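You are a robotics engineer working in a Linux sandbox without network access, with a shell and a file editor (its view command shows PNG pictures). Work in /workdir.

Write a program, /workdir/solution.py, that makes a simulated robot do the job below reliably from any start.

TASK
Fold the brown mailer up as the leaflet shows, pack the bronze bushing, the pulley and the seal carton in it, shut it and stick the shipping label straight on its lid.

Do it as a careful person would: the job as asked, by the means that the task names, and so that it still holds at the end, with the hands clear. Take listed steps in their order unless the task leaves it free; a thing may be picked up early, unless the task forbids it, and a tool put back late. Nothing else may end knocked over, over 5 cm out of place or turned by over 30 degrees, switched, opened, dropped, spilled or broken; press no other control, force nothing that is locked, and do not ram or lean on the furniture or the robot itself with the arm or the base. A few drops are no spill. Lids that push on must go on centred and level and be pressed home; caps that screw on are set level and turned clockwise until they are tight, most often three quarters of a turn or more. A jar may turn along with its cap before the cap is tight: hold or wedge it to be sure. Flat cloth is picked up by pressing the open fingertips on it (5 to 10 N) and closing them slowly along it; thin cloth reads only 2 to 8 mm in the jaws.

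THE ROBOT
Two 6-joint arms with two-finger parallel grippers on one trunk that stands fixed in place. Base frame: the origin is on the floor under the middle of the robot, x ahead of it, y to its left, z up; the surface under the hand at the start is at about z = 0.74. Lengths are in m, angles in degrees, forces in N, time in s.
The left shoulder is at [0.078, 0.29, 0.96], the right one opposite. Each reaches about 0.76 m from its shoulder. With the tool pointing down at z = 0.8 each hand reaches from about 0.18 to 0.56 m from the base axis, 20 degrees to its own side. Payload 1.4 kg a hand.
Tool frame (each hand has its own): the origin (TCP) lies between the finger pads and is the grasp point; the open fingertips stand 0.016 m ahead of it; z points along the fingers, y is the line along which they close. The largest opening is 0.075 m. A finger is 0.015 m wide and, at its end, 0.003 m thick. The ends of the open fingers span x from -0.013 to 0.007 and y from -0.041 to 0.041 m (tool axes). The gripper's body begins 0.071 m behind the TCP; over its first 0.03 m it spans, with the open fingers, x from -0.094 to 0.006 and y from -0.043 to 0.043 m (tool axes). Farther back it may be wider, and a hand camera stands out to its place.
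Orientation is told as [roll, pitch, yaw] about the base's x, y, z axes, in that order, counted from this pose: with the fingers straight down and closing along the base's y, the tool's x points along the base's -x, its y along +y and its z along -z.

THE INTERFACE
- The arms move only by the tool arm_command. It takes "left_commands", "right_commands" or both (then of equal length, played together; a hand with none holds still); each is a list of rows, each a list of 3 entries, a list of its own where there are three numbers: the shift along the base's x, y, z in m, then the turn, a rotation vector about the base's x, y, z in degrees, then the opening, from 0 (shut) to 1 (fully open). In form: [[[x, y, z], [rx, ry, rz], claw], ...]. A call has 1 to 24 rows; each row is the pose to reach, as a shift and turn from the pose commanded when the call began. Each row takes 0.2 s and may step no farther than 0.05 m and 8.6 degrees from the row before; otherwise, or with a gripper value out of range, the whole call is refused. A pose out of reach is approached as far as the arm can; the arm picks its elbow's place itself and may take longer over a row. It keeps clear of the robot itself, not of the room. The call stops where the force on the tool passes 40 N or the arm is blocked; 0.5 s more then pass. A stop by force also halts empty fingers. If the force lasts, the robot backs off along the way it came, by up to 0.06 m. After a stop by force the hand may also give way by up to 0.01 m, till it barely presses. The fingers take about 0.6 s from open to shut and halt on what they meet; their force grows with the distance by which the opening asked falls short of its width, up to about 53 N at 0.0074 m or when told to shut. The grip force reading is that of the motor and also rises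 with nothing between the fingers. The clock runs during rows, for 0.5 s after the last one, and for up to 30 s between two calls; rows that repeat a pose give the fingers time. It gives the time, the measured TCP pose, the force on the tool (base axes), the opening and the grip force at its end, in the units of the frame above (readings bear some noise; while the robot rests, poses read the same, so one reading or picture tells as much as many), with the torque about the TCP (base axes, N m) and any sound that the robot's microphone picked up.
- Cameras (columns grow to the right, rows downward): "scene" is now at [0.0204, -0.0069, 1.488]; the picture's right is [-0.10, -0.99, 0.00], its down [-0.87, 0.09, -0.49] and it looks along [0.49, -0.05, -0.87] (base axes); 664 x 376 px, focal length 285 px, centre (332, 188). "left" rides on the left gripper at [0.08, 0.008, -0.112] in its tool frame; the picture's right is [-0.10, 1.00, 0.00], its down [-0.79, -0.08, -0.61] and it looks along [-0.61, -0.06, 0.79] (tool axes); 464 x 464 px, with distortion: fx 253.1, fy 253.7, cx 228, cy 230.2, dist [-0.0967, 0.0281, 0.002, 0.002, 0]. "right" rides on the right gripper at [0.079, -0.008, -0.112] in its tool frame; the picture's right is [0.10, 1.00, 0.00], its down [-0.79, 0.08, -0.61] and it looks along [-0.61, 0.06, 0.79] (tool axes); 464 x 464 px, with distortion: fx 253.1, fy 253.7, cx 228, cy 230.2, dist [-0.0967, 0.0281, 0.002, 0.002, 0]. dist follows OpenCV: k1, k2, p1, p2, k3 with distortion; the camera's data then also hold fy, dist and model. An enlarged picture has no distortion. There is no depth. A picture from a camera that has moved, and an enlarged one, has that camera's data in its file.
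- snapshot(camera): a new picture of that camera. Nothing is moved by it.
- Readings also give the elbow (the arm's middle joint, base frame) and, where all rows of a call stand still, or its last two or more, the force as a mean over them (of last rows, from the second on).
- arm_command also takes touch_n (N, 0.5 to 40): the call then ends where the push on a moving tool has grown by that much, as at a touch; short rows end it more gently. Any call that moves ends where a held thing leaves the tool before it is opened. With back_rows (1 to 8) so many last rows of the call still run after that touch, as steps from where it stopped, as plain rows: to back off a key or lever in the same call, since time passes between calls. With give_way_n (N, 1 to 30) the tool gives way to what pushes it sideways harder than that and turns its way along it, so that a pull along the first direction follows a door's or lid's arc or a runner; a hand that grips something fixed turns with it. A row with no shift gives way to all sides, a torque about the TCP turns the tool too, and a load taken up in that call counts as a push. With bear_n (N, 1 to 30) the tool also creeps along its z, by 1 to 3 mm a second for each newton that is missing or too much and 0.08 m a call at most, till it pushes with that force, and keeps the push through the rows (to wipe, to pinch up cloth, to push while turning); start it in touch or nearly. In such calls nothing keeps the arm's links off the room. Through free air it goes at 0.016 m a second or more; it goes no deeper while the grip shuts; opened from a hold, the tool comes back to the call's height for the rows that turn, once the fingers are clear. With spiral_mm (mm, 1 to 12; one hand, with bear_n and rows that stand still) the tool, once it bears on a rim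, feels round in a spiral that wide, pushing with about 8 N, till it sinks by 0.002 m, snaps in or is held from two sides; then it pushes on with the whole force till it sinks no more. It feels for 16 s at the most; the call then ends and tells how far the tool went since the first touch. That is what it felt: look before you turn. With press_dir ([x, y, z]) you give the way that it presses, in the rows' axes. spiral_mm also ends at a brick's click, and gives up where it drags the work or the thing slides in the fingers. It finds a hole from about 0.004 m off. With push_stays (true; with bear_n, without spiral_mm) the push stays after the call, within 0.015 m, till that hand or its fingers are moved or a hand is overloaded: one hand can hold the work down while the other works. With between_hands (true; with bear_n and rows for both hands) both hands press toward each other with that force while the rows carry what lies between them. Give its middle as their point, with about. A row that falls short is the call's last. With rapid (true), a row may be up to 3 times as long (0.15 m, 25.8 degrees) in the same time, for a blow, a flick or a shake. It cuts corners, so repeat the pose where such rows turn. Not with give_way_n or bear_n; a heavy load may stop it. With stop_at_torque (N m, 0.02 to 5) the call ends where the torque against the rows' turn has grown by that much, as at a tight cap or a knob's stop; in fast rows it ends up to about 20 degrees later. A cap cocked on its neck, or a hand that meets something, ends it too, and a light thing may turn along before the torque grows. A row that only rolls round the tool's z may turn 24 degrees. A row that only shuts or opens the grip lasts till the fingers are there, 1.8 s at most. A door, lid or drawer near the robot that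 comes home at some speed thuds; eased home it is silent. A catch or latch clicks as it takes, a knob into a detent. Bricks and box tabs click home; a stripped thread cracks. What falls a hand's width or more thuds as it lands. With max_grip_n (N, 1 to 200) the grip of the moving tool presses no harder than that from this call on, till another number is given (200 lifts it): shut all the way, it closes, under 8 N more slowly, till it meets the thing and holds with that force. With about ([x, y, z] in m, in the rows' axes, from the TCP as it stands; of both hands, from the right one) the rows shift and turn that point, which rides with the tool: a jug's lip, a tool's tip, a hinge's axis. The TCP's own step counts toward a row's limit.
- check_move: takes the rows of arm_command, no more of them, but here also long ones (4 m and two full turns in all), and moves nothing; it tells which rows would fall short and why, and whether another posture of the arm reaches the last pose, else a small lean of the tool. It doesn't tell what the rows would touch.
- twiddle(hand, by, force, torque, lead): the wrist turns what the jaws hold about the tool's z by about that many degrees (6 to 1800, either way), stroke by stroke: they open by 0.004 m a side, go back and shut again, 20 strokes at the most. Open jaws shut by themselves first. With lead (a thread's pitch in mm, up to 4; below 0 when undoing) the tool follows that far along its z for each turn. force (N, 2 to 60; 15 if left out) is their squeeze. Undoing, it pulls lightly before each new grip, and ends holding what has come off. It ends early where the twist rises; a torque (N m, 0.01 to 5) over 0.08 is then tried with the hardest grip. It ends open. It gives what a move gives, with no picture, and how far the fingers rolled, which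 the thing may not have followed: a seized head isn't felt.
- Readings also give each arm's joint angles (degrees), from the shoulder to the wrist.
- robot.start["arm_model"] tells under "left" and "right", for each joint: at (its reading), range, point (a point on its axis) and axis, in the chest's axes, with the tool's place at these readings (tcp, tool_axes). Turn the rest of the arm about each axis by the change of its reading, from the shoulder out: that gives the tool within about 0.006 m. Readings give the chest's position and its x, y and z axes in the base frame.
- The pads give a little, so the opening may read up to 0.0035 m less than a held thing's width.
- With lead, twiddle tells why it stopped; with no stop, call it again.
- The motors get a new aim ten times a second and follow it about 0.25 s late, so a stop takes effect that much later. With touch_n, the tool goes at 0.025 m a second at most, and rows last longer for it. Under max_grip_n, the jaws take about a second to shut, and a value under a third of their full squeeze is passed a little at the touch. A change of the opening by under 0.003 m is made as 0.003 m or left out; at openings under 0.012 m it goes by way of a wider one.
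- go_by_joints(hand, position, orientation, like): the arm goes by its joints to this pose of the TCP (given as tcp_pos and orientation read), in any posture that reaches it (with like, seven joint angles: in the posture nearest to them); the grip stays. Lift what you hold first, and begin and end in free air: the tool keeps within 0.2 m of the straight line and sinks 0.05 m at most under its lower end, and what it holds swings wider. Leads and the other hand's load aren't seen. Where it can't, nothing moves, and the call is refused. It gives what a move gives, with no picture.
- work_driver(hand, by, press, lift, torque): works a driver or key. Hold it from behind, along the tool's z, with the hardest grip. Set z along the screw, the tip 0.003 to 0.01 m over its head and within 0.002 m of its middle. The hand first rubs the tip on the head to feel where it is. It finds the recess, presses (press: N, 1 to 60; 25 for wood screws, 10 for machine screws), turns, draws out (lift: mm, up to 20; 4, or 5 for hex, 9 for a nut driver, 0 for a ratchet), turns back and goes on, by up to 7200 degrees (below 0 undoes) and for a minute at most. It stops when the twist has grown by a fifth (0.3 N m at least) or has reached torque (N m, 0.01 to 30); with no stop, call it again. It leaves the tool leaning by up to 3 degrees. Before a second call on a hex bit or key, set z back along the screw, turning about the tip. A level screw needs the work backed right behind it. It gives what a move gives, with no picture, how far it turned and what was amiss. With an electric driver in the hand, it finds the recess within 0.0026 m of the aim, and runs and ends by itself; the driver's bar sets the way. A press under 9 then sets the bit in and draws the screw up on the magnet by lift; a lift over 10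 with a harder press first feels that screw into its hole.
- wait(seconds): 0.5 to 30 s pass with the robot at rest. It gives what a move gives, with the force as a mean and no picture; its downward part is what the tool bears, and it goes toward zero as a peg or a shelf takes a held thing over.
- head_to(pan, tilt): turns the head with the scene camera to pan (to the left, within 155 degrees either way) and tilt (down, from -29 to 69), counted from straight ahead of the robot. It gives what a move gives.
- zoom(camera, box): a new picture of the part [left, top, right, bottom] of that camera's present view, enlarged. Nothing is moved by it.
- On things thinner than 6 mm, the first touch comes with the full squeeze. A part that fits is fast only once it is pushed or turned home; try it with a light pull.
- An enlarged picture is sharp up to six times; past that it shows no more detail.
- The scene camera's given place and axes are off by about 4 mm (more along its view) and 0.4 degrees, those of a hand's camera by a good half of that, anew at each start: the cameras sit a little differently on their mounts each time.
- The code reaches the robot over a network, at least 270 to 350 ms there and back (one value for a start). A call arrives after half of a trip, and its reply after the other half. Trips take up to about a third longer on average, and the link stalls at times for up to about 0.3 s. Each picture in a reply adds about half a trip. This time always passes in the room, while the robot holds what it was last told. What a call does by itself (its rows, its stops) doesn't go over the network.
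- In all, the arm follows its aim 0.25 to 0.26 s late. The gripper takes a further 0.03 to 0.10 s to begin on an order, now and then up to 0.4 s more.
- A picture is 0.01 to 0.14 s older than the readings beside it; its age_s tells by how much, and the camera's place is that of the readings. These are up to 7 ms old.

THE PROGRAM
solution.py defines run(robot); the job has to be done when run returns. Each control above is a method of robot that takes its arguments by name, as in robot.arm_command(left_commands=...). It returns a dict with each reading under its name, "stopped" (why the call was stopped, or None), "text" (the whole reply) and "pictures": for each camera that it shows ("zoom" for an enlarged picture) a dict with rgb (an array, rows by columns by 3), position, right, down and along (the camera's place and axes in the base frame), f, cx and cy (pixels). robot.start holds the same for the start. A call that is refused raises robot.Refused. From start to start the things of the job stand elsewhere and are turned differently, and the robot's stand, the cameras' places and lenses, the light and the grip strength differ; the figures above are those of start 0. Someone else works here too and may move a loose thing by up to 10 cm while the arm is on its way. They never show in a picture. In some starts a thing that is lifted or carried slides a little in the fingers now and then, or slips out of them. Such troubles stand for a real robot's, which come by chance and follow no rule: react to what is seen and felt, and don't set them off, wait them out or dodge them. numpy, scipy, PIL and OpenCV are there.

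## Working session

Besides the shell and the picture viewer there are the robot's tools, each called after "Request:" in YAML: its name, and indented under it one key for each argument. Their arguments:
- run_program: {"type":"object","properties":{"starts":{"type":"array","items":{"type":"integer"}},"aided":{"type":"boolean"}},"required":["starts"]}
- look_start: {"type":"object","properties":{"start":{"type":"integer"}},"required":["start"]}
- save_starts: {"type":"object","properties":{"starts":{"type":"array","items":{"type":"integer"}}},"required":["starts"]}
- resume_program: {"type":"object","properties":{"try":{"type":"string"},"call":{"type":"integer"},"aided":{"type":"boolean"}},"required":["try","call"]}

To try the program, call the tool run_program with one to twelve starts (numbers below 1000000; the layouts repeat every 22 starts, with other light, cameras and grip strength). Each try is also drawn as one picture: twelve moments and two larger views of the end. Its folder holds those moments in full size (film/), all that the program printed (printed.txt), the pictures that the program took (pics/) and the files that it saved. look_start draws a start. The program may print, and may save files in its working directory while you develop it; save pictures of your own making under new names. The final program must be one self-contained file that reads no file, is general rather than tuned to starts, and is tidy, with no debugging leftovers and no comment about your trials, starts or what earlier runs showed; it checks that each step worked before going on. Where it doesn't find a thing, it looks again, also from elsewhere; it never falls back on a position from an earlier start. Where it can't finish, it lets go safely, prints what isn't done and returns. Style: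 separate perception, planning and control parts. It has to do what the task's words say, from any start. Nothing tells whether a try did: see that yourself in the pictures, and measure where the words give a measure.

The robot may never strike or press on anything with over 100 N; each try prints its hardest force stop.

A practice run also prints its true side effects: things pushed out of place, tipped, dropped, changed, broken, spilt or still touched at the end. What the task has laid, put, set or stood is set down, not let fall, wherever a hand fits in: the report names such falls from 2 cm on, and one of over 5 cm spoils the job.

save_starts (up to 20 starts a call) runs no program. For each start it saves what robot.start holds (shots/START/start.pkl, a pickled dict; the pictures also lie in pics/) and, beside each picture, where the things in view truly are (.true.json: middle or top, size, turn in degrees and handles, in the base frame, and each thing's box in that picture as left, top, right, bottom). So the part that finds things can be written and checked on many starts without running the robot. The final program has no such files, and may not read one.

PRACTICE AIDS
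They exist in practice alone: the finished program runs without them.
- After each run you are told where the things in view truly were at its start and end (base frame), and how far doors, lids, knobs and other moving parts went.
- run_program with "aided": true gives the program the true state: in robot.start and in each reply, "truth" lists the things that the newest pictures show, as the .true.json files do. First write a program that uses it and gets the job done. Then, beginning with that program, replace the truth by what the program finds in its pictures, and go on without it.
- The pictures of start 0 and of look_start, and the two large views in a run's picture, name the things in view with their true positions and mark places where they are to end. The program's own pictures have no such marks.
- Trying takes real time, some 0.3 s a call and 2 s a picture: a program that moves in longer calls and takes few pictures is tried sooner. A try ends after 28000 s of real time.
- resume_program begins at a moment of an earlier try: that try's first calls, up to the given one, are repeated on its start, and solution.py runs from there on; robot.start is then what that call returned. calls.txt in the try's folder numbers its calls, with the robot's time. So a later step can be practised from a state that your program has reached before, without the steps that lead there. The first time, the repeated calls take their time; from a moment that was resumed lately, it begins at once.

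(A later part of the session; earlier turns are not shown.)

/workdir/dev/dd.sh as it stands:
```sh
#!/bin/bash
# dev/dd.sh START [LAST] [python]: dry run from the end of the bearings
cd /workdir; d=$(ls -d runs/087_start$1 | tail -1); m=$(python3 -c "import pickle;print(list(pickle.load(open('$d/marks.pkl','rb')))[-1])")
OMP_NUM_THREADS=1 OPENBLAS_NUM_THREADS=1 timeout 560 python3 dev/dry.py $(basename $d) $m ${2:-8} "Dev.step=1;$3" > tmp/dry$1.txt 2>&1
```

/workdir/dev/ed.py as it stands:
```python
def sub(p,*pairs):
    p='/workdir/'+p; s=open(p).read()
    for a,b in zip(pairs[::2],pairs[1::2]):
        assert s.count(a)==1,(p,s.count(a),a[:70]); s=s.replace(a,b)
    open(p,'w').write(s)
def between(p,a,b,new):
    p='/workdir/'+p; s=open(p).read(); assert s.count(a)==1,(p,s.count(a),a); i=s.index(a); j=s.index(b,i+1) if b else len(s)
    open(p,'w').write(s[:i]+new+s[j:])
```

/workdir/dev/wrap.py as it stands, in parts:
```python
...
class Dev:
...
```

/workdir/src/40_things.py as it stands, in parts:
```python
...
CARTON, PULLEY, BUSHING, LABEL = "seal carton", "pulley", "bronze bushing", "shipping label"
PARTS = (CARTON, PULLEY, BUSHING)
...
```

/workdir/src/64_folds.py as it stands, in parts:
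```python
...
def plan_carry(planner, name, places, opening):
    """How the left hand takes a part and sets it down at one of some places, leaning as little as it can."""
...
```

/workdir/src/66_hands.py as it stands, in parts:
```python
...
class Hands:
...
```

```bash
cd /workdir && cat src/62_strokes.py src/66_hands.py
```

```text
# ======================================================================================
# Planning: attitudes and ways of the hands
# ======================================================================================


class Touch(NamedTuple):
    """A waypoint of a stroke of the shut fingertips, which leaves the tool's attitude to the planner."""
    place: np.ndarray
    mailers: list  # the shapes that the mailer may have by then
    toward: np.ndarray = NO_PUSH  # the way in which the fingertips face the card
    force: float = 0.0
    back: float = 0.0  # how far the tool is drawn back along its length
    attitudes: np.ndarray = None  # the only tool axes allowed


def sample_attitudes(count=110, steepest=72):
    """Tool axes spread evenly over all leans and rolls."""
    leans = np.degrees(np.arccos(np.linspace(1, cos(steepest), count)))
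    return np.array([
        leaning((cos(137.5 * n), sin(137.5 * n)), lean, (cos(roll), sin(roll)))
        for n, lean in enumerate(leans) for roll in range(0, 360, 18)
    ])


ATTITUDES = sample_attitudes()
NEARBY_TURNS = Rotation.from_rotvec(np.random.default_rng(0).normal(0, 5 * DEG, (200, 3))).as_matrix()


def tips_for(touch, axes):
    """The fingertips' middle when their leading corner is at a touch's place."""
    lead = np.tanh(3 * touch.toward @ axes)
    corner = np.stack([1.5 + 5.5 * lead[..., 0], 3 * lead[..., 1], np.full(lead.shape[:-1], touch.back / MM)], -1) * MM
    return touch.place - (axes @ corner[..., None])[..., 0]


def shortfall(room, scale):
    """A cost that grows with the room that is missing, at the worst place and at all of them."""
    missing = (np.minimum(room, 0) / scale) ** 2
    return 0.7 * missing.max(-1) + 0.3 * missing.sum(-1)


def padded(balls):
    """Balls of an arm, grown by their share of the gap that the two arms keep."""
    return np.concatenate([balls[..., :3], balls[..., 3:] + np.minimum(balls[..., 3:], 0.02)], -1)


def strain(chain, joints, push):
    """The cost of a push: the soft joints have to be commanded far beyond their posture."""
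    bend = chain.push_torques(joints, push) / SERVO_STIFFNESS
    commanded = chain.balls(joints + bend, 0.0)[:-12]
    return ((np.linalg.norm(bend) / (15 * DEG)) ** 2 + shortfall(room_to_body(commanded), 2.5 * MM)
            + (max(4 - chain.margin(joints + bend), 0) / 1.5) ** 2)


def clear_of(aim):
    """Where a hand waits before it takes an aim, and after it."""
    return raised(drawn_back(aim, 0.05), 0.02)._replace(push=NO_PUSH)


def require_room(hand, cost, limit=150):
    if cost > limit:
        raise Failure(f"the {hand} hand has no room for its work")


class Planner:
    """Finds attitudes and ways that keep an arm within its reach and off everything that it is not to touch."""

    def __init__(self, arms, belief):
        self.arms, self.belief = arms, belief
        self.target = None  # the thing that a hand is to come close to

    def obstacles(self):
        """Balls that fill what stands on the table."""
        balls = [np.zeros(4)]
        for name, sighting in self.belief.things.items():
            if name == LABEL:
                rows = (0.025, 0.05, 0.085) if name == self.target else (-0.02, 0.01, 0.05, 0.085)
                balls += [np.r_[sighting.at((x, y, -0.023)), 0.022 if name == self.target else 0.03] for x in (-0.04, 0, 0.04) for y in rows]
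            elif name != self.target:
                balls.append(np.r_[sighting.place, 0.008 if sighting.place[2] > TABLE_Z + MM else 0.025])
        return np.array(balls)

    def idle(self, hand):
        """The balls of an arm at rest."""
        return self.swept(hand, [rest_aim(hand)])

    def costs(self, hand, tips, axes, width, mailers, others=None, caution=1.0, leeway=0.0):
        """How bad poses are (under 1: good, over 20: unfit), and their joint readings.

        Caution multiplies the room that the hand keeps behind its fingertips; leeway is more room all round, for each pose.
        """
        arm = self.arms[hand]
        others = self.arms[other(hand)].balls() if others is None else others
        joints = arm.postures(tips, axes)
        margins = arm.chain.margin(joints)
        costs, fit = np.full(len(tips), np.inf), margins > 3
        if not fit.any():
            return costs, joints
        shape = hand_balls(width)
        spare, leeway = caution * np.clip(0.12 * (-shape[:, 2] - 4 * MM), 0, 8 * MM), np.broadcast_to(leeway, len(tips))[:, None]
        costs[fit] = (np.maximum(14 - margins[fit], 0) / 4) ** 2 + 0.5 * (1 + axes[fit, 2, 2])
        balls, links = carried(shape, tips[fit], axes[fit]), arm.chain.link_balls(joints[fit])
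        numbers = np.flatnonzero(fit)

        def add(cost):
            """Add to the costs, and drop the poses that have become hopeless."""
            nonlocal numbers, balls, links
            costs[numbers] += cost
            keep = costs[numbers] < 40 + 2 * costs[numbers].min()
            costs[numbers[~keep]] += 1000
            numbers, balls, links = numbers[keep], balls[keep], links[keep]

        def forward():
            return np.concatenate([balls, links[:, :5]], 1)

        def large():
            return np.concatenate([balls[:, shape[:, 3] > 5 * MM], links], 1)

        add(shortfall(balls[..., 2] - balls[..., 3] - 2 * spare / caution - leeway[numbers] - TABLE_Z, 3 * MM) + shortfall(room_to_body(forward()), 4 * MM)
            + shortfall(self.belief.table.back - 0.01 - large()[..., 0] - large()[..., 3], 5 * MM)
            + shortfall(np.linalg.norm(links[:, 5:, :3] - balls[:, -1:, :3], axis=2) - 0.085, 5 * MM))
        rods = [ends @ np.swapaxes(axes[numbers], 1, 2) + tips[numbers, None] for ends in hand_rods(width)]
        add(np.max([shortfall(-m.pierced(*rods), 1.5 * MM) for m in mailers], 0))
        spares = np.r_[spare, [caution * 8 * MM] * 5] + leeway[numbers]
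        add(np.max([shortfall(m.distance(forward()[..., :3]) - forward()[..., 3] - spares, 3 * MM) for m in mailers], 0))
        add(shortfall(gaps(padded(large()), padded(others[others[:, 3] > 5 * MM])), 6 * MM))
        add(shortfall(gaps(forward(), self.obstacles()) - np.maximum(leeway[numbers], 12 * MM), 3 * MM))
        return costs, joints

    def choose(self, hand, sequences, shapes, others=None, penalties=0.0):
        """The cost and the number of the best of some sequences of aims, at whose stages the mailer has given shapes."""
        worst = np.zeros(len(sequences))
        for aims, mailers in zip(zip(*sequences), shapes):
            tips, axes, widths, _ = map(np.array, zip(*aims))
            costs, joints = self.costs(hand, tips, axes, widths.max(), mailers, others)
            costs += [strain(CHAINS[hand], q, aim.push) if aim.push.any() and cost < 100 else 0 for aim, q, cost in zip(aims, joints, costs)]
            worst = np.maximum(worst, costs)
        return (worst + penalties).min(), int((worst + penalties).argmin())

    def stroke(self, hand, phases, others=None):
        """The aims of the best way through the touches, phase by phase."""
        total, postures, history = np.zeros(1), None, []
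        for touch in sum(phases, []):
            axes = ATTITUDES if touch.attitudes is None else touch.attitudes
            tips = tips_for(touch, axes)
            costs, joints = self.costs(hand, tips, axes, 0.0, touch.mailers, others)
            best = np.argsort(costs)[:min(500, (costs < 1000).sum())]
            if len(best) == 0:
                raise Failure(f"the {hand} hand finds no way to {np.round(touch.place, 3)}")
            steps = np.zeros((1, len(best))) if postures is None else cdist(postures, joints[best]) / DEG
            steps = (steps / 22) ** 2 + (np.maximum(steps - 28, 0) / 4) ** 2
            ways = total[:, None] + steps
            total, postures = ways.min(0) + costs[best], joints[best]
            history.append((axes[best], ways.argmin(0), costs[best], tips[best], touch))
        aims, worst, index = [], 0.0, total.argmin()
        for axes, before, costs, tips, touch in history[::-1]:
            aims.append(Aim(tips[index], axes[index], 0.0, touch.force * touch.toward))
            worst, index = max(worst, costs[index]), before[index]
        require_room(hand, worst)
        return [[aims.pop() for _ in phase] for phase in phases]

    def swept(self, hand, aims):
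        """The larger balls that an arm fills on its way through aims."""
        arm = self.arms[hand]
        balls = np.vstack([arm.balls(arm.postures(aim.tip, aim.axes), aim.width) for aim in aims])
        return balls[balls[:, 3] > 5 * MM]

    def hold(self, hand, places, force, mailers, others):
        """The best way to hold the card down at one of some places while the other arm works."""
        chain, options = CHAINS[hand], []

        def rate(place, axes, count):
            tips = tips_for(Touch(place, None, -UP), axes)
            costs, joints = self.costs(hand, tips, axes, 0.0, mailers, others, 1.8)
            best = np.argsort(costs)[:min(count, (costs < 1000).sum())]
            costs = costs[best] + self.costs(hand, tips[best] - 0.05 * axes[best, :, 2] + 0.02 * UP, axes[best], 0.0, mailers[:1], None, 1.8)[0]
            for cost, index in zip(costs, best):
                options.append((cost + strain(chain, joints[index], -force * UP), place, Aim(tips[index], axes[index], 0.0)))
            options.sort(key=lambda option: option[0])

        for place in places:
            rate(place, ATTITUDES[ATTITUDES[:, 2, 2] < -cos(52)], 30)
        for _, place, aim in options[:4]:
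            rate(place, NEARBY_TURNS @ aim.axes, 10)
        require_room(hand, options[0][0] if options else np.inf, 600)
        return options[0][2]

    def route(self, hand, aim):
        """Aims between which the arm can swing joint by joint from where it is to another aim."""
        arm, mailers = self.arms[hand], [self.belief.mailer(), self.belief.mailer(self.belief.seen)]
        here, width = arm.aim(), max(aim.width or 0.0, arm.width)
        start, goal = arm.row.wanted, arm.joints_for(aim.tip, aim.axes)
        if goal is None:
            raise Failure(f"the {hand} hand cannot reach {np.round(aim.tip, 3)}")

        def rate(joints):
            tips, axes = arm.poses(joints)
            apart = np.minimum(np.linalg.norm(tips - here.tip, axis=1), np.linalg.norm(tips - aim.tip, axis=1))
            costs = self.costs(hand, tips, axes, width, mailers, leeway=np.clip(0.25 * apart, 0.002, 0.03))[0]
            return np.clip(costs - 1.5, 0, 500)

        def edge_cost(first, second):
            return rate(np.linspace(first, second, 3 + int(np.abs(second - first).max() / (4 * DEG)))[1:-1]).sum()

        if edge_cost(start, goal) < 0.3:
            return [aim]
        handy = [ready_aim(hand)] + [shifted(end, far) for end in (here, aim) for shifted in (raised, drawn_back) for far in (0.04, 0.08, 0.14)]
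        handy = np.array([arm.postures(point.tip, point.axes) for point in handy])
        random = np.random.default_rng(0)
        scattered = start + random.uniform(size=(200, 1)) * (goal - start) + random.normal(size=(200, 6)) * [18, 20, 22, 22, 22, 12] * DEG
        handy, scattered = (joints[arm.chain.margin(joints) > 6] for joints in (handy, scattered))
        postures = np.vstack([start, goal, handy, scattered[rate(scattered) == 0][:40]])
        tips, axes = arm.poses(postures)
        return [Aim(tips[number], axes[number], aim.width) for number in cheapest_path(postures, edge_cost)[1:-1]] + [aim]


def cheapest_path(postures, edge_cost, patience=150):
    """The numbers of the postures on the best way from the first to the second; edges are rated as they come up."""
    weights = 0.3 + cdist(postures, postures, "chebyshev") / (40 * DEG)
    rated = np.zeros(weights.shape, bool)
    while True:
        before = dijkstra(np.where(rated | (rated.sum() < 2 * patience), weights, np.inf), indices=0, return_predecessors=True)[1]
        path = [1]
        while path[0] != 0:
            path.insert(0, before[path[0]])
        unrated = [(a, b) for a, b in zip(path, path[1:]) if not rated[a, b]]
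        if not unrated:
            return path
        for a, b in unrated:
            weights[a, b] = weights[b, a] = weights[a, b] + edge_cost(postures[a], postures[b])
            rated[a, b] = rated[b, a] = True


# ======================================================================================
# Control: what the hands do
# ======================================================================================


class Hands:
    def __init__(self, rig, planner):
        self.rig, self.planner, self.arms = rig, planner, rig.arms
        self.gripping = set()
        self.holder = None

    def travel(self, hand, aim, hold=0):
        self.rig.swing({hand: self.planner.route(hand, aim)}, hold)

    def retire(self):
        """Take both hands out of the picture, the one that held the work last."""
        for hand in sorted(HANDS, key=lambda hand: hand == self.holder):
            if np.linalg.norm(self.arms[hand].aim().tip - rest_aim(hand).tip) > 0.03:
                self.travel(hand, rest_aim(hand))
        self.holder = None

    def enter(self, hand, aims):
        """Travel to the first aim and go on through the others to the last, which is next to the card."""
        self.travel(hand, aims[0])
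        if len(aims) > 2:
            self.rig.move(hand, *aims[1:-1])
        self.rig.approach(hand, aims[-1])

    def follow(self, hand, aims, stride=1, limit=0.02, step=10 * MM):
        """Go through aims, taking out after every few what the soft arm has lagged. Returns the last correction."""
        offset = NO_PUSH
        for start in range(0, len(aims), stride):
            part = aims[start:start + stride]
            self.rig.move(hand, *[aim._replace(tip=aim.tip + offset) for aim in part], step=step, hold=1, may_slip=3)
            offset = offset + 0.7 * (part[-1].tip - self.arms[hand].pose()[0])
            offset = offset * min(1, limit / max(np.linalg.norm(offset), 1e-9))
        return offset

    def retrace(self, hand, aims, away=None):
        """Go back through aims without pushing, then away, by default along the tool."""
        aims = [aim._replace(push=NO_PUSH) for aim in aims[::-1]]
        self.rig.move(hand, *aims, step=12 * MM, hold=1)
        self.withdraw(hand, -0.06 * aims[-1].axes[:, 2] if away is None else away)

    def withdraw(self, hand, way, *first):
        """After some first aims, go as much of a way as the arm's reach allows."""
        aim = self.arms[hand].aim()
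        shares = [share for share in (1, 0.8, 0.6, 0.4, 0.2) if self.arms[hand].joints_for(aim.tip + share * way, aim.axes) is not None]
        self.rig.move(hand, *first, Aim(aim.tip + max(shares, default=0) * way))

    def hover(self, hand, aim):
        self.travel(hand, clear_of(aim))

    def hold_down(self, hand, aim, force):
        self.holder = hand
        self.rig.move(hand, raised(aim, 7 * MM), hold=1)
        self.rig.move(hand, aim, Aim(push=-force * UP), step=4 * MM, hold=1)

    def ease(self, hand):
        """Take the sideways strain out of a hand that presses on something, so that it drags nothing as it leaves."""
        arm = self.arms[hand]
        aim = arm.aim()
        tip, axes = arm.pose()
        return [Aim(tip, axes, None, aim.push), Aim(tip, axes, None, aim.push), Aim(), Aim(tip + 8 * MM * UP)]

    def let_go(self, hand):
        aim = self.arms[hand].aim()
        self.withdraw(hand, clear_of(aim).tip - aim.tip, *self.ease(hand))

    def grip(self, hand, force, width=0.0, push=NO_PUSH):
        """Shut the fingers with a force. Returns their opening."""
        self.gripping.add(hand)
        self.rig.move(hand, Aim(width=width, push=push), hold=8, max_grip_n=force)
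        return self.arms[hand].width

    def open(self, hand, width, push=NO_PUSH):
        self.rig.move(hand, Aim(width=width, push=push), hold=2, max_grip_n=200)
        self.gripping.discard(hand)

    def release(self, hand, width=0.04):
        """Stop pushing, open the fingers and draw them back."""
        self.rig.move(hand, Aim())
        self.open(hand, width)
        self.withdraw(hand, -0.06 * self.arms[hand].aim().axes[:, 2])

    def back_out(self, hand):
        """Get a hand clear of the work from wherever it has come to be."""
        aim = Aim(*self.arms[hand].pose())
        if aim.tip[2] < TABLE_Z + 0.2:
            for goal in (raised(drawn_back(aim, 0.06), 0.015), raised(aim, 0.05)):
                with contextlib.suppress(Failure):
                    self.rig.move(hand, aim, goal, hold=1)
                    return

    def recover(self):
        """Let go and bring both arms to rest after a move has gone wrong."""
        order = sorted(HANDS, key=lambda hand: hand == self.holder)
        for hand in order:
            if hand in self.gripping:
                with contextlib.suppress(Failure):
                    self.open(hand, min(self.arms[hand].width + 0.015, JAW_SPAN))
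            self.back_out(hand)
        for hand in order:
            for _ in range(3):
                try:
                    self.travel(hand, rest_aim(hand), hold=2)
                    self.rig.resync(hand)
                    break
                except Failure:
                    self.back_out(hand)
```

```bash
cd /workdir && cat src/50_rig.py; cat tmp/dry5.txt | cut -c1-170 | tail -70
```

```text
# ======================================================================================
# Control: moving the fingertips to true poses with soft arms
# ======================================================================================

NO_PUSH = np.zeros(3)
ROWS_PER_CALL = 24


class Stopped(Failure):
    """The robot ended a move early."""


def row_of(stop):
    """The number of the row in which a call was stopped."""
    found = re.search(r"row (\d+)", stop)
    return int(found[1]) if found else 1


class Aim(NamedTuple):
    """A waypoint of the fingertips' middle. What is None stays as it was; a push must be repeated."""
    tip: np.ndarray = None
    axes: np.ndarray = None
    width: float = None
    push: np.ndarray = NO_PUSH


def raised(aim, height):
    return aim._replace(tip=aim.tip + height * UP)


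def drawn_back(aim, distance):
    return aim._replace(tip=aim.tip - distance * aim.axes[:, 2])


class Row(NamedTuple):
    """One step of an arm: the joint readings wanted and the command that brings them about."""
    wanted: np.ndarray
    command: np.ndarray
    width: float
    push: np.ndarray
    sliding: np.ndarray  # which way each joint last slid, -1 to 1


class Arm:
    def __init__(self, hand, belief, reply):
        self.hand, self.chain, self.belief = hand, CHAINS[hand], belief
        self.read(reply)
        self.row = Row(self.joints, self.joints, min(self.width, JAW_SPAN), NO_PUSH, np.zeros(6))

    def read(self, reply):
        self.joints = np.delete(reply[self.hand + "_joint angles"], 2) * DEG
        self.width = reply[self.hand + "_gripper_width"]
        self.force = np.array(reply[self.hand + "_contact_force"])

    def stay_here(self):
        self.row = Row(self.joints, self.joints, self.row.width, NO_PUSH, np.zeros(6))

    def errors(self, joints, push):
        """True joint angles less those read, while the fingertips push with a force."""
        bending = self.belief.mean[FLEX[self.hand]] * self.chain.push_torques(joints, push)
        return self.belief.joint_errors(self.hand, joints) - bending

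    def pose_at(self, joints, push=NO_PUSH):
        tip, axes = self.chain.tip(joints + self.errors(joints, push))
        return tip + self.belief.mean[BASE_SHIFT[self.hand]], axes

    def pose(self):
        """Where the fingertips are."""
        return self.pose_at(self.joints, self.row.push)

    def aim(self):
        """Where the fingertips were last sent."""
        return Aim(*self.pose_at(self.row.wanted, self.row.push), self.row.width, self.row.push)

    def postures(self, tips, axes):
        """About the joint readings for many poses at once."""
        return self.chain.solve(tips - self.belief.mean[BASE_SHIFT[self.hand]], axes) - self.belief.mean[OFFSETS[self.hand]]

    def poses(self, joints):
        """About the fingertips' poses for many joint readings at once."""
        tips, axes = self.chain.tips(joints + self.belief.mean[OFFSETS[self.hand]])
        return tips + self.belief.mean[BASE_SHIFT[self.hand]], axes

    def joints_for(self, tip, axes, push=NO_PUSH):
        """The joint readings at which the fingertips truly have a pose, or None."""
        true = self.chain.solve(tip - self.belief.mean[BASE_SHIFT[self.hand]], axes)
        if np.isnan(true).any():
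            return None
        joints = true - self.errors(true - self.errors(true, push), push)
        return joints if self.chain.margin(joints) > 0 else None

    def balls(self, joints=None, width=None):
        """The room that the arm takes up, now or at other readings."""
        joints, width = self.joints if joints is None else joints, self.width if width is None else width
        return self.chain.balls(joints + self.errors(joints, NO_PUSH), width) + np.r_[self.belief.mean[BASE_SHIFT[self.hand]], 0]

    def row_after(self, last, wanted, width, push):
        sliding = np.clip(last.sliding + (wanted - last.wanted) / (0.25 * DEG), -1, 1)
        command = wanted + sliding * self.chain.friction(wanted) + self.chain.push_torques(wanted, push) / SERVO_STIFFNESS
        return Row(wanted, command, width, push, sliding)

    def line(self, last, start, end, count):
        """Rows along a straight line between two aims."""
        rows, swing = [], log_rot(end.axes @ start.axes.T)
        for share in np.arange(1, count + 1) / count:
            tip, push = start.tip + share * (end.tip - start.tip), start.push + share * (end.push - start.push)
            wanted = self.joints_for(tip, exp_rot(share * swing) @ start.axes, push)
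            if wanted is None:
                raise Failure(f"the {self.hand} hand cannot reach {np.round(tip, 3)}")
            last = self.row_after(last, wanted, start.width + share * (end.width - start.width), push)
            rows.append(last)
        return rows

    def sweep(self, last, wanted, width):
        """Rows along a straight line of the joints."""
        first, count = last, int(np.abs(wanted - last.wanted).max() / (6 * DEG)) + 1
        rows = []
        for share in np.arange(1, count + 1) / count:
            last = self.row_after(last, first.wanted + share * (wanted - first.wanted), width, NO_PUSH)
            rows.append(last)
        return rows

    def miss(self):
        """From the fingertips to their aim, along the tool's axes."""
        tip, axes = self.pose()
        return (self.aim().tip - tip) @ axes

    def correction(self):
        """A row that takes out, with the wrist, what the sticking of the joints has left across the tool."""
        row, change = self.row, np.zeros(6)
        slopes = self.chain.tip_slopes(self.joints)[3:5] @ self.pose()[1][:, :2]
        change[3:5] = np.linalg.solve(slopes @ slopes.T + 1e-4 * np.eye(2), slopes @ self.miss()[:2])
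        moved = np.abs(change) > 0.15 * DEG
        onward = moved & (change * row.sliding > 0)
        command = np.where(onward, row.command + change, row.command)
        command = np.where(moved & ~onward, self.joints + change + np.sign(change) * self.chain.friction(self.joints), command)
        return row._replace(command=command, sliding=np.where(moved, np.sign(change), row.sliding))

    def step_between(self, first, second):
        """The shift and turn (degrees) of the commanded TCP from one row to another."""
        (start, start_axes), (end, end_axes) = (self.chain.forward(row.command)[:2] for row in (first, second))
        return end - start, log_rot(end_axes @ start_axes.T) / DEG


class Rig:
    """The robot's controls, in true poses."""

    def __init__(self, robot, belief):
        self.robot = robot
        self.arms = {hand: Arm(hand, belief, robot.start) for hand in HANDS}
        self.clicks = 0

    def call(self, control, **arguments):
        try:
            reply = getattr(self.robot, control)(**arguments)
        except self.robot.Refused as refusal:
            raise Stopped(str(refusal))
        for arm in self.arms.values():
            arm.read(reply)
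        self.clicks += "click" in str(reply.get("heard"))
        return reply

    def play(self, rows, hold=0, may_slip=0, **options):
        """Run rows for one or both hands, then rest for some more."""
        count = max(map(len, rows.values())) + hold
        rows = {hand: self.led(hand_rows + hand_rows[-1:] * (count - len(hand_rows))) for hand, hand_rows in rows.items()}
        steps = self.shortened([self.arms[hand] for hand in rows], zip(*rows.values()))
        while steps:
            part, steps = steps[:ROWS_PER_CALL], steps[ROWS_PER_CALL:]
            done = [[self.arms[hand].row for hand in rows]] + part
            reply = self.send(dict(zip(rows, zip(*part))), options)
            trouble = reply["stopped"] or next((f"{key}: {reply[key]}" for key in reply if "reach" in key), None)
            if trouble:
                number = min(row_of(trouble), len(part))
                left = dict(zip(rows, map(list, zip(*done[number:] + steps))))
                left = {hand: left.get(hand, [arm.row]) for hand, arm in self.arms.items()}
                for hand, row in zip(rows, done[number - 1]):
                    self.arms[hand].row = row
                for arm in self.arms.values() if reply["stopped"] else ():
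                    arm.stay_here()
                if may_slip and "held thing left" in trouble:
                    return self.play(left, 1, may_slip - 1, **options)
                raise Stopped(trouble)
        return reply

    def send(self, rows, options):
        commands = {
            hand + "_commands": [
                [*(v.tolist() for v in self.arms[hand].step_between(self.arms[hand].row, row)), float(np.clip(row.width / JAW_SPAN, 0, 1))]
                for row in hand_rows
            ]
            for hand, hand_rows in rows.items()
        }
        reply = self.call("arm_command", **commands, **options)
        for hand, hand_rows in rows.items():
            self.arms[hand].row = hand_rows[-1]
        return reply

    @staticmethod
    def led(rows):
        """The same rows with the slow wrist joints commanded a little early."""
        return [a._replace(command=a.command + WRIST_DELAY * (b.wanted - a.wanted)) for a, b in zip(rows, rows[1:] + rows[-1:])]

    @staticmethod
    def shortened(arms, steps):
        """The same steps, with those divided that are longer than the robot allows."""
        result, last = [], [arm.row for arm in arms]
        for step in steps:
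            sizes = [arm.step_between(a, b) for arm, a, b in zip(arms, last, step)]
            count = 1 + int(max(max(np.linalg.norm(shift) / 0.046, np.linalg.norm(swing) / 8.0) for shift, swing in sizes))
            for share in np.arange(1, count + 1) / count:
                result.append([b._replace(command=a.command + share * (b.command - a.command)) for a, b in zip(last, step)])
            last = step
        return result

    def move_together(self, paths, step=20 * MM, spin=5.0, hold=0, **options):
        """Lead the hands through equally many aims, in straight lines of at most step and spin a row."""
        starts = {hand: self.arms[hand].aim() for hand in paths}
        rows = {hand: [self.arms[hand].row] for hand in paths}
        for aims in zip(*paths.values()):
            ends, count = {}, 1
            for (hand, start), aim in zip(starts.items(), aims):
                end = ends[hand] = Aim(*(old if new is None else new for old, new in zip(start, aim)))
                count = max(count, np.linalg.norm(end.tip - start.tip) / step, np.linalg.norm(end.push - start.push) / 4,
                            np.linalg.norm(log_rot(end.axes @ start.axes.T)) / DEG / spin)
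            for hand in paths:
                rows[hand] += self.arms[hand].line(rows[hand][-1], starts[hand], ends[hand], int(np.ceil(count - 0.01)))
            starts = ends
        return self.play({hand: rows[hand][1:] for hand in paths}, hold, **options)

    def move(self, hand, *aims, **options):
        return self.move_together({hand: aims}, **options)

    def approach(self, hand, aim):
        """Go to an aim next to something, slowly at the last, and settle there."""
        way = aim.tip - self.arms[hand].aim().tip
        if np.linalg.norm(way) > 0.02:
            self.move(hand, aim._replace(tip=aim.tip - 0.015 * unit(way)))
        self.move(hand, aim, step=5 * MM, hold=2)
        self.settle(hand)

    def swing(self, routes, hold=0):
        """Take hands through free air by way of far-off aims, joint by joint."""
        rows = {}
        for hand, aims in routes.items():
            arm = self.arms[hand]
            rows[hand] = [arm.row]
            for aim in aims:
                wanted, last = arm.joints_for(aim.tip, aim.axes), rows[hand][-1]
                if wanted is None:
                    raise Failure(f"the {hand} hand cannot reach {np.round(aim.tip, 3)}")
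                rows[hand] += [last] + arm.sweep(last, wanted, last.width if aim.width is None else aim.width)
        self.play({hand: hand_rows[2:] for hand, hand_rows in rows.items()}, hold)

    def settle(self, *hands, within=1.2 * MM, tries=3):
        """Work hands that hang free closer to their aims."""
        for _ in range(tries):
            arms = [self.arms[hand] for hand in hands]
            rows = {arm.hand: [arm.correction()] for arm in arms if np.linalg.norm(arm.miss()[:2]) > within}
            if not rows:
                return
            self.play(rows, hold=1)

    def view(self, name, box=None):
        """A new picture of a camera, or of a part of its field."""
        if box is None:
            picture = self.robot.snapshot(camera=name)["pictures"][name]
        else:
            picture = self.robot.zoom(camera=name, box=[int(round(side)) for side in box])["pictures"]["zoom"]
        return View(name, picture, {hand: arm.joints for hand, arm in self.arms.items()},
                    {hand: arm.width for hand, arm in self.arms.items()})

    def turn_head(self, pan, tilt):
        self.call("head_to", pan=pan, tilt=tilt)

    def wait(self, seconds):
        self.call("wait", seconds=seconds)

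    def resync(self, hand):
        """After a stop, make the robot's command to a free arm agree with the arm's readings again."""
        reply, arm = self.call("wait", seconds=0.5), self.arms[hand]
        arm.stay_here()
        self.call("go_by_joints", hand=hand, position=list(reply[hand + "_tcp_pos"]),
                  orientation=list(reply[hand + "_orientation"]), like=list(reply[hand + "_joint angles"]))
#48 == laying out the blank (0 s)
#48 > setting the seal carton aside
  carry lean 20 cost 6.3
!! Trouble with setting the seal carton aside: the seal carton is not square in the grip
#65 > setting the seal carton aside
  carry lean 20 cost 6.3
!! Trouble with setting the seal carton aside: the seal carton is not square in the grip
#82 > setting the seal carton aside
  carry lean 20 cost 6.3
!! Trouble with setting the seal carton aside: the seal carton is not square in the grip
Traceback (most recent call last):
  File "/workdir/dev/dry.py", line 34, in <module>
    log('#%d == %s (%.0f s)'%(Dev.n,name,time.time()-t)); step()
                                                          ~~~~^^
  File "solution.py", line 2514, in lay_out
  File "solution.py", line 3069, in achieve
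  File "solution.py", line 2467, in achieve
Failure: setting the seal carton aside did not come right
```

```bash
cd /workdir && cat dev/dry.py; cat dev/wrap.py | head -150; cat dev/mk.py
```

```text
"python3 dev/dry.py RUN MARK [LAST] [python] : runs the plans with an ideal robot and ideal card"
import sys,os; sys.path.insert(0,'/workdir/dev'); import mk,pickle,numpy as np
os.makedirs('/workdir/tmp/dry%d'%os.getpid(),exist_ok=True); os.chdir('/workdir/tmp/dry%d'%os.getpid())
exec(compile(mk.source(sys.argv[3] if len(sys.argv)>3 else 8),'solution.py','exec'))
def log(*a): builtins.print('  '*Dev.depth+' '.join(map(str,a)),flush=True)
Dev.tell=float(os.environ.get('TELL',8))
class R:
    start=pickle.load(open('/workdir/shots/5/start.pkl','rb')); Refused=KeyError
job=Dev.job=Job(R()); restore_state(job,mk.blob(*sys.argv[1:3])[1]); B=job.belief
def play(s,rows,hold=0,may_slip=0,**o):
    n=max(map(len,rows.values())); gap=1; mar=99; low=9; body=9
    for k in range(n):
        for h,r in rows.items(): a=s.arms[h]; a.row=r[min(k,len(r)-1)]; a.joints=a.row.wanted; a.width=max(a.row.width,getattr(Dev,'held',{}).get(h,0)); mar=min(mar,a.chain.margin(a.joints))
        L={h:a.balls() for h,a in s.arms.items()}
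        gap=min(gap,gap_between(*L.values())); low=min([low]+[(L[h][66:,2]-L[h][66:,3]).min()-TABLE_Z for h in rows]); body=min([body]+[room_to_body(s.arms[h].chain.balls(s.arms[h].row.command,s.arms[h].width)[:-12]).min() for h in rows])
    Dev.n+=1
    if gap<0.022 or mar<4 or low<0.008 or body<-0.006: log('!',[f.name for f in traceback.extract_stack()[-5:-1]],list(rows),'gap %.0f margin %.0f low %.0f body %.0f'%(gap*1e3,mar,low*1e3,body*1e3))
    return {}
Rig.play=play; Rig.settle=Rig.turn_head=Rig.wait=Rig.resync=lambda *a,**k:None
def look(s,**k): B.trust(B.mean[:22].copy(),.01,3,2); B.seen=B.mean[:22].copy()
def glance(s): B.seen[:6]=B.mean[:6]
Eyes.look,Eyes.glance=look,glance
Eyes.find=lambda s,n:B.things[n]; Eyes.sight_from=lambda s,h,n,*a:B.things[n]
Eyes.spot=lambda s,n,near,reach=.05:Sighting(near,job.mailer.yaw,float(reach>.04))
_grip=Hands.grip
def grip(s,h,f,width=0.0,push=NO_PUSH):
    t=job.planner.target; Dev.held={h:{CARTON:.044,PULLEY:.041,BUSHING:.038}.get(t,.058 if width else 0)}; job.rig.clicks+=1; return _grip(s,h,f,width,push)
_open=Hands.open
def open_(s,*a): Dev.held={}; _open(s,*a)
Hands.grip,Hands.open=grip,open_
if len(sys.argv)>4: exec(sys.argv[4])
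t=time.time()
for Dev.step,(name,step) in list(enumerate(job.steps()))[Dev.step:LAST+1]:
    log('#%d == %s (%.0f s)'%(Dev.n,name,time.time()-t)); step()
log('ok',Dev.n,'%.0f s'%(time.time()-t))


# ---------------------------------------------------------------- development wrapper
import pickle, time, traceback, builtins
np.set_printoptions(suppress=True, precision=1, linewidth=220)
_log = open('log.txt', 'w')
def log(*a): builtins.print('  ' * Dev.depth + ' '.join(map(str, a)), file=_log, flush=True)
def print(*a): log('!!', *a)
SHORT = lambda k: ''.join(w[0] for w in k.replace('brown mailer ', '').replace('lid wing','Wing').replace('wall top','Top').replace('outer wall','Outer').replace('inner wall','Inner').split())
class Dev:
    n = 0; truth = {}; now = {}; marks = {}; views = []; job = None; last = None; npic = 0; depth = 0; step = 0; shown = {}; trace = True; keep = True
_trace = open('trace.txt', 'w')
class Proxy:
    def __init__(s, robot): s._r = robot; s.start = robot.start; s.Refused = robot.Refused; s.note(robot.start)
    def note(s, r):
        Dev.last = r
        for t in r.get('truth') or []:
            Dev.truth[t['name']] = t
            if 'now' in t: Dev.now[t['name'].replace('brown mailer ', '')] = t['now']
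    def __getattr__(s, name):
        def call(**kw):
            try: r = getattr(s._r, name)(**kw)
            except s.Refused as e: log('#%d REFUSED' % Dev.n, str(e)[:200]); raise
            Dev.n += 1; s.note(r)
            ex = {k: v for k, v in r.items() if not k.startswith(('left_', 'right_', 'chest', 'head', 'truth', 'pict', 'text', 'time', 'left joints', 'right joints', 'stopped in', 'stops so far')) and v is not None and v != ''}
            if ex: log('#%d EXTRA' % Dev.n, str(ex)[:260])
            return r
        return call
def viewdata(v, rgb=True): return (v.name, {k: x for k, x in v.picture.items() if rgb or k != 'rgb'}, v.joints, v.widths)
def plain(b):
    d = dict(b.__dict__); d['colours'] = {k: tuple(v) for k, v in d['colours'].items()}; d['things'] = {k: tuple(v) for k, v in d['things'].items()}
    t = d['table']; d['table'] = t and (t.front, t.back, (t.bare > .9)); return d
def unplain(b, d):
    b.__dict__.update(d); b.colours = {k: Colours(*v) for k, v in d['colours'].items()}; b.things = {k: Sighting(*v) for k, v in d['things'].items()}
    if d['table']: b.table = Table.__new__(Table); b.table.front, b.table.back, b.table.bare = d['table']
    return b
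def snapshot_state(job):
    ov = job.eyes.overview
    import zlib
    return zlib.compress(pickle.dumps(dict(n=Dev.n, step=Dev.step, truth=Dev.truth, belief=plain(job.belief), rows={h: tuple(a.row) for h, a in job.rig.arms.items()},
        reads={h: (a.joints, a.width) for h, a in job.rig.arms.items()}, overview=ov and viewdata(ov, False), label=job.label_grip, gripping=job.hands.gripping)))
def restore_state(job, blob):
    import zlib
    d = pickle.loads(zlib.decompress(blob)); Dev.n = d['n']; Dev.step = d['step']; Dev.truth = {**d['truth'], **Dev.truth}; unplain(job.belief, d['belief']); job.label_grip = d['label']; job.hands.gripping = d['gripping']
    for h, a in job.rig.arms.items(): a.row = Row(*d['rows'][h]); a.joints, a.width = d['reads'][h]
    if d['overview']:
        n, p, j, w = d['overview']; job.eyes.overview = View(n, dict(p, rgb=np.zeros((376, 664, 3), np.uint8)), j, w)
def mark(): Dev.marks[str(Dev.n)] = snapshot_state(Dev.job)
def changed():
    c = {SHORT(k): round(v) for k, v in sorted(Dev.now.items()) if abs(v - Dev.shown.get(k, 0)) > 2.5}
    Dev.shown.update({k: v for k, v in Dev.now.items() if SHORT(k) in c}); return ' '.join('%s=%d' % kv for kv in c.items())
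def where():
    m = Dev.truth.get('brown mailer'); return '(%.0f,%.0f,%.0f%s)' % (m['centre'][0] * 1e3, m['centre'][1] * 1e3, m['yaw'], ' tilt %s' % m['tilt'] if m['tilt'] else '') if m else ''
def wrapped(cls, name, after, before=None):
    f = getattr(cls, name)
    def g(s, *a, **k):
        t = time.time(); x = before and before(s, *a, **k)
        r = f(s, *a, **k); after(s, r, a, time.time() - t); return r
    setattr(cls, name, g)
_play = Rig.play
def play(s, rows, hold=0, may_slip=0, **o):
    try: return _play(s, rows, hold, may_slip, **o)
    finally:
        M = Dev.job.mailer; out = []
        for h in rows:
            a = s.arms[h]; p = a.pose()[0]; f = lambda v: '[%.0f %.0f %.0f]' % tuple(v)
            out.append('%s %s lag%s F%s w%.0f' % (h[0], f(M.axes.T @ (p - M.origin) * 1e3), f(M.axes.T @ (a.aim().tip - p) * 1e3), f(M.axes.T @ a.force), a.width * 1e3))
        last = getattr(Dev, 'traced', {}); c = {k: v for k, v in Dev.now.items() if abs(v - last.get(k, 0)) > 1.5}; Dev.traced = {**last, **c}
        w = where(); builtins.print('#%d' % Dev.n, ' | '.join(out), w if w != getattr(Dev, 'w', '') else '', ' '.join('%s=%.0f' % (SHORT(k), v) for k, v in sorted(c.items())), file=_trace, flush=True); Dev.w = w
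Rig.play = play
def _view(s, v, a, t):
    Dev.npic += 1
    if Dev.keep:
        n, p, j, w = viewdata(v); Dev.views.append(dict(view=(n, dict(p, rgb=cv2.imencode('.png', p['rgb'])[1]), j, w), n=Dev.n, prior=pickle.dumps(dict(plain(Dev.job.belief), table=None)), truth=Dev.last.get('truth'), now=dict(Dev.now)))
wrapped(Rig, 'view', _view)
def _look(tag):
    def after(s, r, a, t):
        M = s.belief.mailer(); m = Dev.truth.get('brown mailer')
        err = ' '.join('%s%+.0f' % (SHORT(k), M.angles[k] - v) for k, v in sorted(Dev.now.items()) if k in M.angles and abs(M.angles[k] - v) > 5) if tag == 'look' else ''
        log('#%d %s p%d %.0fs' % (Dev.n, tag, Dev.npic - 1, t), where(), 'd(%.0f,%.0f,%.0f)' % (*(M.origin[:2] - m['centre'][:2]) * 1e3, wrap(M.yaw - m['yaw'])) if m else '(%.0f,%.0f,%.0f) %s' % (*M.origin[:2] * 1e3, M.yaw, {SHORT(k): round(v) for k, v in M.angles.items() if k in s.belief.springy}), changed() if tag == 'look' else '', 'ERR ' + err if err else '')
    return after
wrapped(Eyes, 'look', _look('look')); wrapped(Eyes, 'glance', _look('glance'))
def _thing(name, r, tag):
    t = Dev.truth.get(name)
    log('#%d %s %s p%d' % (Dev.n, tag, name, Dev.npic - 1), 'NONE' if r is None else '(%.0f,%.0f,%.0f) q%.2f' % (*r.place[:2] * 1e3, r.yaw, r.quality), 'true (%.0f,%.0f,%.0f,%.0f) tilt %s' % (*np.array(t['centre']) * 1e3, t['yaw'], t['tilt']) if t else '')
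wrapped(Eyes, 'spot', lambda s, r, a, t: _thing(a[0], r, 'spot')); wrapped(Eyes, 'sight_from', lambda s, r, a, t: _thing(a[1], r, 'hand'))
wrapped(Eyes, 'calibrate_with', lambda s, r, a, t: r is None and log('#%d calibration view unfit' % Dev.n))
wrapped(Eyes, 'find_flat_blank', lambda s, r, a, t: log('table %.3f %.3f' % (s.belief.table.front, s.belief.table.back), where()))
_room = require_room
def require_room(hand, cost, *a):
    if cost > getattr(Dev, 'tell', 15): log('cost', hand, '%.0f' % cost, inspect_name())
    _room(hand, cost, *a)
_best = best_option
def best_option(options):
    hand, plan = _best(options); a = plan if isinstance(plan, (Pinch, Carry)) else None
    M = Dev.job.mailer; cost = min(o[0] for o in options)
    if isinstance(plan, Pinch): log('pinch', hand, np.round((plan.hinge - M.origin) @ M.axes * 1e3)[:2], 'z', np.round(plan.axes[:, 2] @ M.axes, 2).tolist(), 'tilt', plan.tilt, 'cost %.1f' % cost)
    elif isinstance(plan, Carry): log('carry lean %.0f cost %.1f' % (np.degrees(np.arccos(-plan.take.axes[2, 2])), cost))
    elif isinstance(plan, tuple): log('label', plan[1], 'take lean %.0f' % np.degrees(np.arccos(-plan[0].axes[2, 2])), 'cost %.1f' % cost)
    else: log('plan', hand, 'z', np.round(plan[0].axes[:, 2] @ M.axes, 2).tolist(), 'x', np.round(plan[0].axes[:, 0] @ M.axes, 1).tolist(), 'cost %.1f' % cost)
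    return hand, plan
def inspect_name(): return '<'.join(f.name for f in traceback.extract_stack()[-3:-5:-1])
_achieve = Job.achieve
def achieve(s, goal, done, action, *arguments, **k):
    def act(*a):
        mark()
        log('#%d > %s' % (Dev.n, goal)); builtins.print('>', goal, file=_trace); Dev.depth += 1
        try: action(*a)
        finally: Dev.depth -= 1
    _achieve(s, goal, done, act, *arguments, **k)
Job.achieve = achieve
def run(robot):
    if 'left_tcp_pos' not in robot.start: robot.start.update({k: v for k, v in pickle.load(open('/workdir/shots/0/start.pkl', 'rb')).items() if k != 'truth'})
    job = Dev.job = Job(Proxy(robot)); t = time.time()
    if 'RESUME' in globals(): restore_state(job, RESUME)
    try:
        for Dev.step, (name, step) in list(enumerate(job.steps()))[Dev.step:LAST + 1]:
            mark(); log('#%d == %s (%.0f s)' % (Dev.n, name, time.time() - t)); step()
        log('FINISHED'); mark()
    except Failure as e: Dev.depth = 0; log('FAILED', e)
    except Exception: Dev.depth = 0; log('CRASH', traceback.format_exc()[-900:])
    finally:
        pickle.dump(Dev.views, open('views.pkl', 'wb')); pickle.dump(Dev.marks, open('marks.pkl', 'wb')); log('calls', Dev.n, 'real %.0f s' % (time.time() - t))
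"python3 dev/mk.py LAST_STEP [RUN MARK] : builds a logging solution.py;  python3 dev/mk.py final : the plain program"
import sys,glob,pickle
def plain(): return ''.join(open(f).read() for f in sorted(glob.glob('/workdir/src/*.py')))
def source(last): return plain()+open('/workdir/dev/wrap.py').read()+'LAST=%s\n'%last
def blob(run,mark):
    d=(glob.glob('/workdir/runs/%s'%run)+glob.glob('/workdir/runs/%s_*'%run))[0]; return d,pickle.load(open(d+'/marks.pkl','rb'))[mark]
if __name__=='__main__':
    s=plain() if sys.argv[1]=='final' else source(sys.argv[1])
    if len(sys.argv)>2:
        d,b=blob(*sys.argv[2:4]); s+='\nRESUME='+repr(b)+'\n'; print(d.split('/')[-1],'call',sys.argv[3])
    compile(s,'solution.py','exec'); open('/workdir/solution.py','w').write(s)
```

```bash
cd /workdir && python3 - <<'E'
import sys; sys.path.insert(0,'dev')
from ed import *
sub('dev/dry.py',"Dev.held={h:{CARTON:.044,PULLEY:.041,BUSHING:.038}.get(t,.058 if width else 0)}","Dev.held={h:Dev.cw-.002 if t in PARTS else .058 if width else 0}")
sub('dev/dry.py',"_open=Hands.open","_pc=plan_carry\ndef plan_carry(*a):\n    c=_pc(*a); Dev.cw=c.width; return c\n_open=Hands.open")
E
(dev/dd.sh 5 & dev/dd.sh 8; wait) ; cut -c1-170 tmp/dry5.txt; grep -v '> ' tmp/dry8.txt | cut -c1-170
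```

```text
#48 == laying out the blank (0 s)
#48 > setting the seal carton aside
  carry lean 20 cost 6.3
#62 > dragging the blank
#70 == folding the front and back walls (1 s)
#70 > the tuck flap
  pinch left [-30. 214.] z [0.34, -0.0, -0.94] tilt 52 cost 3.0
#78 > the front wall
  pinch left [-40. -52.] z [0.17, -0.0, -0.98] tilt 52 cost 2.6
#86 > the back wall
  cost left 8 stroke<held_stroke
  cost left 8 stroke<held_stroke
#107 > the front wall
  cost left 19 hold<held_stroke
  ! ['held_stroke', 'hold_down', 'move', 'move_together'] ['left'] gap 419 margin 21 low 10 body -7
  ! ['raise_wall', 'enter', 'travel', 'swing'] ['right'] gap 115 margin 13 low 113 body -7
  ! ['let_go', 'withdraw', 'move', 'move_together'] ['left'] gap 112 margin 10 low 10 body -7
#128 == folding the ears (8 s)
#128 > the left back ear
  #128 > shifting the mailer
    plan left z [0.0, 0.0, -1.0] x [-1.0, -0.0, 0.0] cost 0.0
  #137 > easing the back wall
#163 > the left front ear
#177 > the right back ear
#191 > the right front ear
#205 == rolling the side walls (30 s)
#205 > the right side wall
  #205 > righting the back wall
  #217 > righting the front wall
    cost left 8 hold<held_stroke
  #229 > the right inner wall
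    pinch right [163. -28.] z [0.0, 0.34, -0.94] tilt 36 cost 6.2
  ! ['roll', 'follow', 'move', 'move_together'] ['right'] gap 20 margin 31 low 153 body 66
  ! ['roll', 'follow', 'move', 'move_together'] ['right'] gap 20 margin 38 low 123 body 60
  ! ['roll', 'follow', 'move', 'move_together'] ['right'] gap 14 margin 40 low 97 body 59
  ! ['roll', 'follow', 'move', 'move_together'] ['right'] gap 15 margin 44 low 87 body 58
#260 > the left side wall
  #260 > the left inner wall
    pinch left [-163.  -28.] z [0.0, 0.34, -0.94] tilt 36 cost 5.9
  ! ['roll', 'follow', 'move', 'move_together'] ['left'] gap 22 margin 54 low 123 body 59
  ! ['roll', 'follow', 'move', 'move_together'] ['left'] gap 16 margin 53 low 97 body 60
  ! ['roll', 'follow', 'move', 'move_together'] ['left'] gap 17 margin 52 low 87 body 59
#291 == folding the tuck flap and the wings (39 s)
#291 > the tuck flap
  #291 > shifting the mailer
    plan left z [0.0, 0.0, -1.0] x [-1.0, 0.0, 0.0] cost 0.0
#319 > the left lid wing
#341 > the right lid wing
#363 == packing the parts (43 s)
#363 > packing the seal carton
  carry lean 12 cost 2.7
#378 > packing the pulley
  cost left 14 best_option<best_option
  carry lean 12 cost 14.0
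#393 > packing the bronze bushing
  carry lean 0 cost 0.3
#408 == shutting the lid (45 s)
#408 > the lid
  plan left z [0.34, 0.16, -0.93] x [-0.9, 0.1, -0.3] cost 5.0
#434 == sticking the label on (46 s)
#434 > taking the label
  label (10, np.int64(52), 1) take lean 46 cost 1.0
ok 475 47 s
#51 == laying out the blank (0 s)
  carry lean 0 cost 0.0
  carry lean 0 cost 0.0
  carry lean 0 cost 0.0
#101 == folding the front and back walls (2 s)
  pinch left [-30. 214.] z [0.34, -0.0, -0.94] tilt 52 cost 3.1
  pinch left [-40. -52.] z [0.17, -0.0, -0.98] tilt 52 cost 2.6
  cost left 8 stroke<held_stroke
  cost left 8 stroke<held_stroke
  cost left 18 hold<held_stroke
  ! ['held_stroke', 'hold_down', 'move', 'move_together'] ['left'] gap 421 margin 13 low 20 body -7
  ! ['let_go', 'withdraw', 'move', 'move_together'] ['left'] gap 94 margin 10 low 9 body -8
#159 == folding the ears (9 s)
    plan left z [0.0, 0.0, -1.0] x [-1.0, -0.0, 0.0] cost 0.0
#236 == rolling the side walls (30 s)
    pinch right [163. -28.] z [0.0, 0.34, -0.94] tilt 36 cost 6.1
  ! ['roll', 'follow', 'move', 'move_together'] ['right'] gap 21 margin 39 low 122 body 65
  ! ['roll', 'follow', 'move', 'move_together'] ['right'] gap 16 margin 41 low 96 body 64
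  ! ['roll', 'follow', 'move', 'move_together'] ['right'] gap 17 margin 45 low 86 body 62
    pinch left [-163.  -28.] z [0.0, 0.34, -0.94] tilt 36 cost 5.8
  ! ['roll', 'follow', 'move', 'move_together'] ['left'] gap 20 margin 55 low 123 body 65
  ! ['roll', 'follow', 'move', 'move_together'] ['left'] gap 11 margin 53 low 97 body 66
  ! ['roll', 'follow', 'move', 'move_together'] ['left'] gap 12 margin 53 low 87 body 65
  ! ['grip', 'grip', 'move', 'move_together'] ['left'] gap 21 margin 53 low 87 body 69
  ! ['open_', 'open', 'move', 'move_together'] ['left'] gap 21 margin 53 low 87 body 69
#322 == folding the tuck flap and the wings (39 s)
    plan left z [0.0, 0.0, -1.0] x [-1.0, 0.0, 0.0] cost 0.0
#394 == packing the parts (43 s)
  carry lean 12 cost 4.2
  cost left 18 best_option<best_option
  carry lean 20 cost 17.8
  carry lean 0 cost 4.1
#439 == shutting the lid (46 s)
  plan left z [0.34, 0.16, -0.93] x [-0.9, 0.1, -0.3] cost 5.0
#465 == sticking the label on (47 s)
  label (10, np.int64(52), 1) take lean 46 cost 1.0
ok 506 48 s
```

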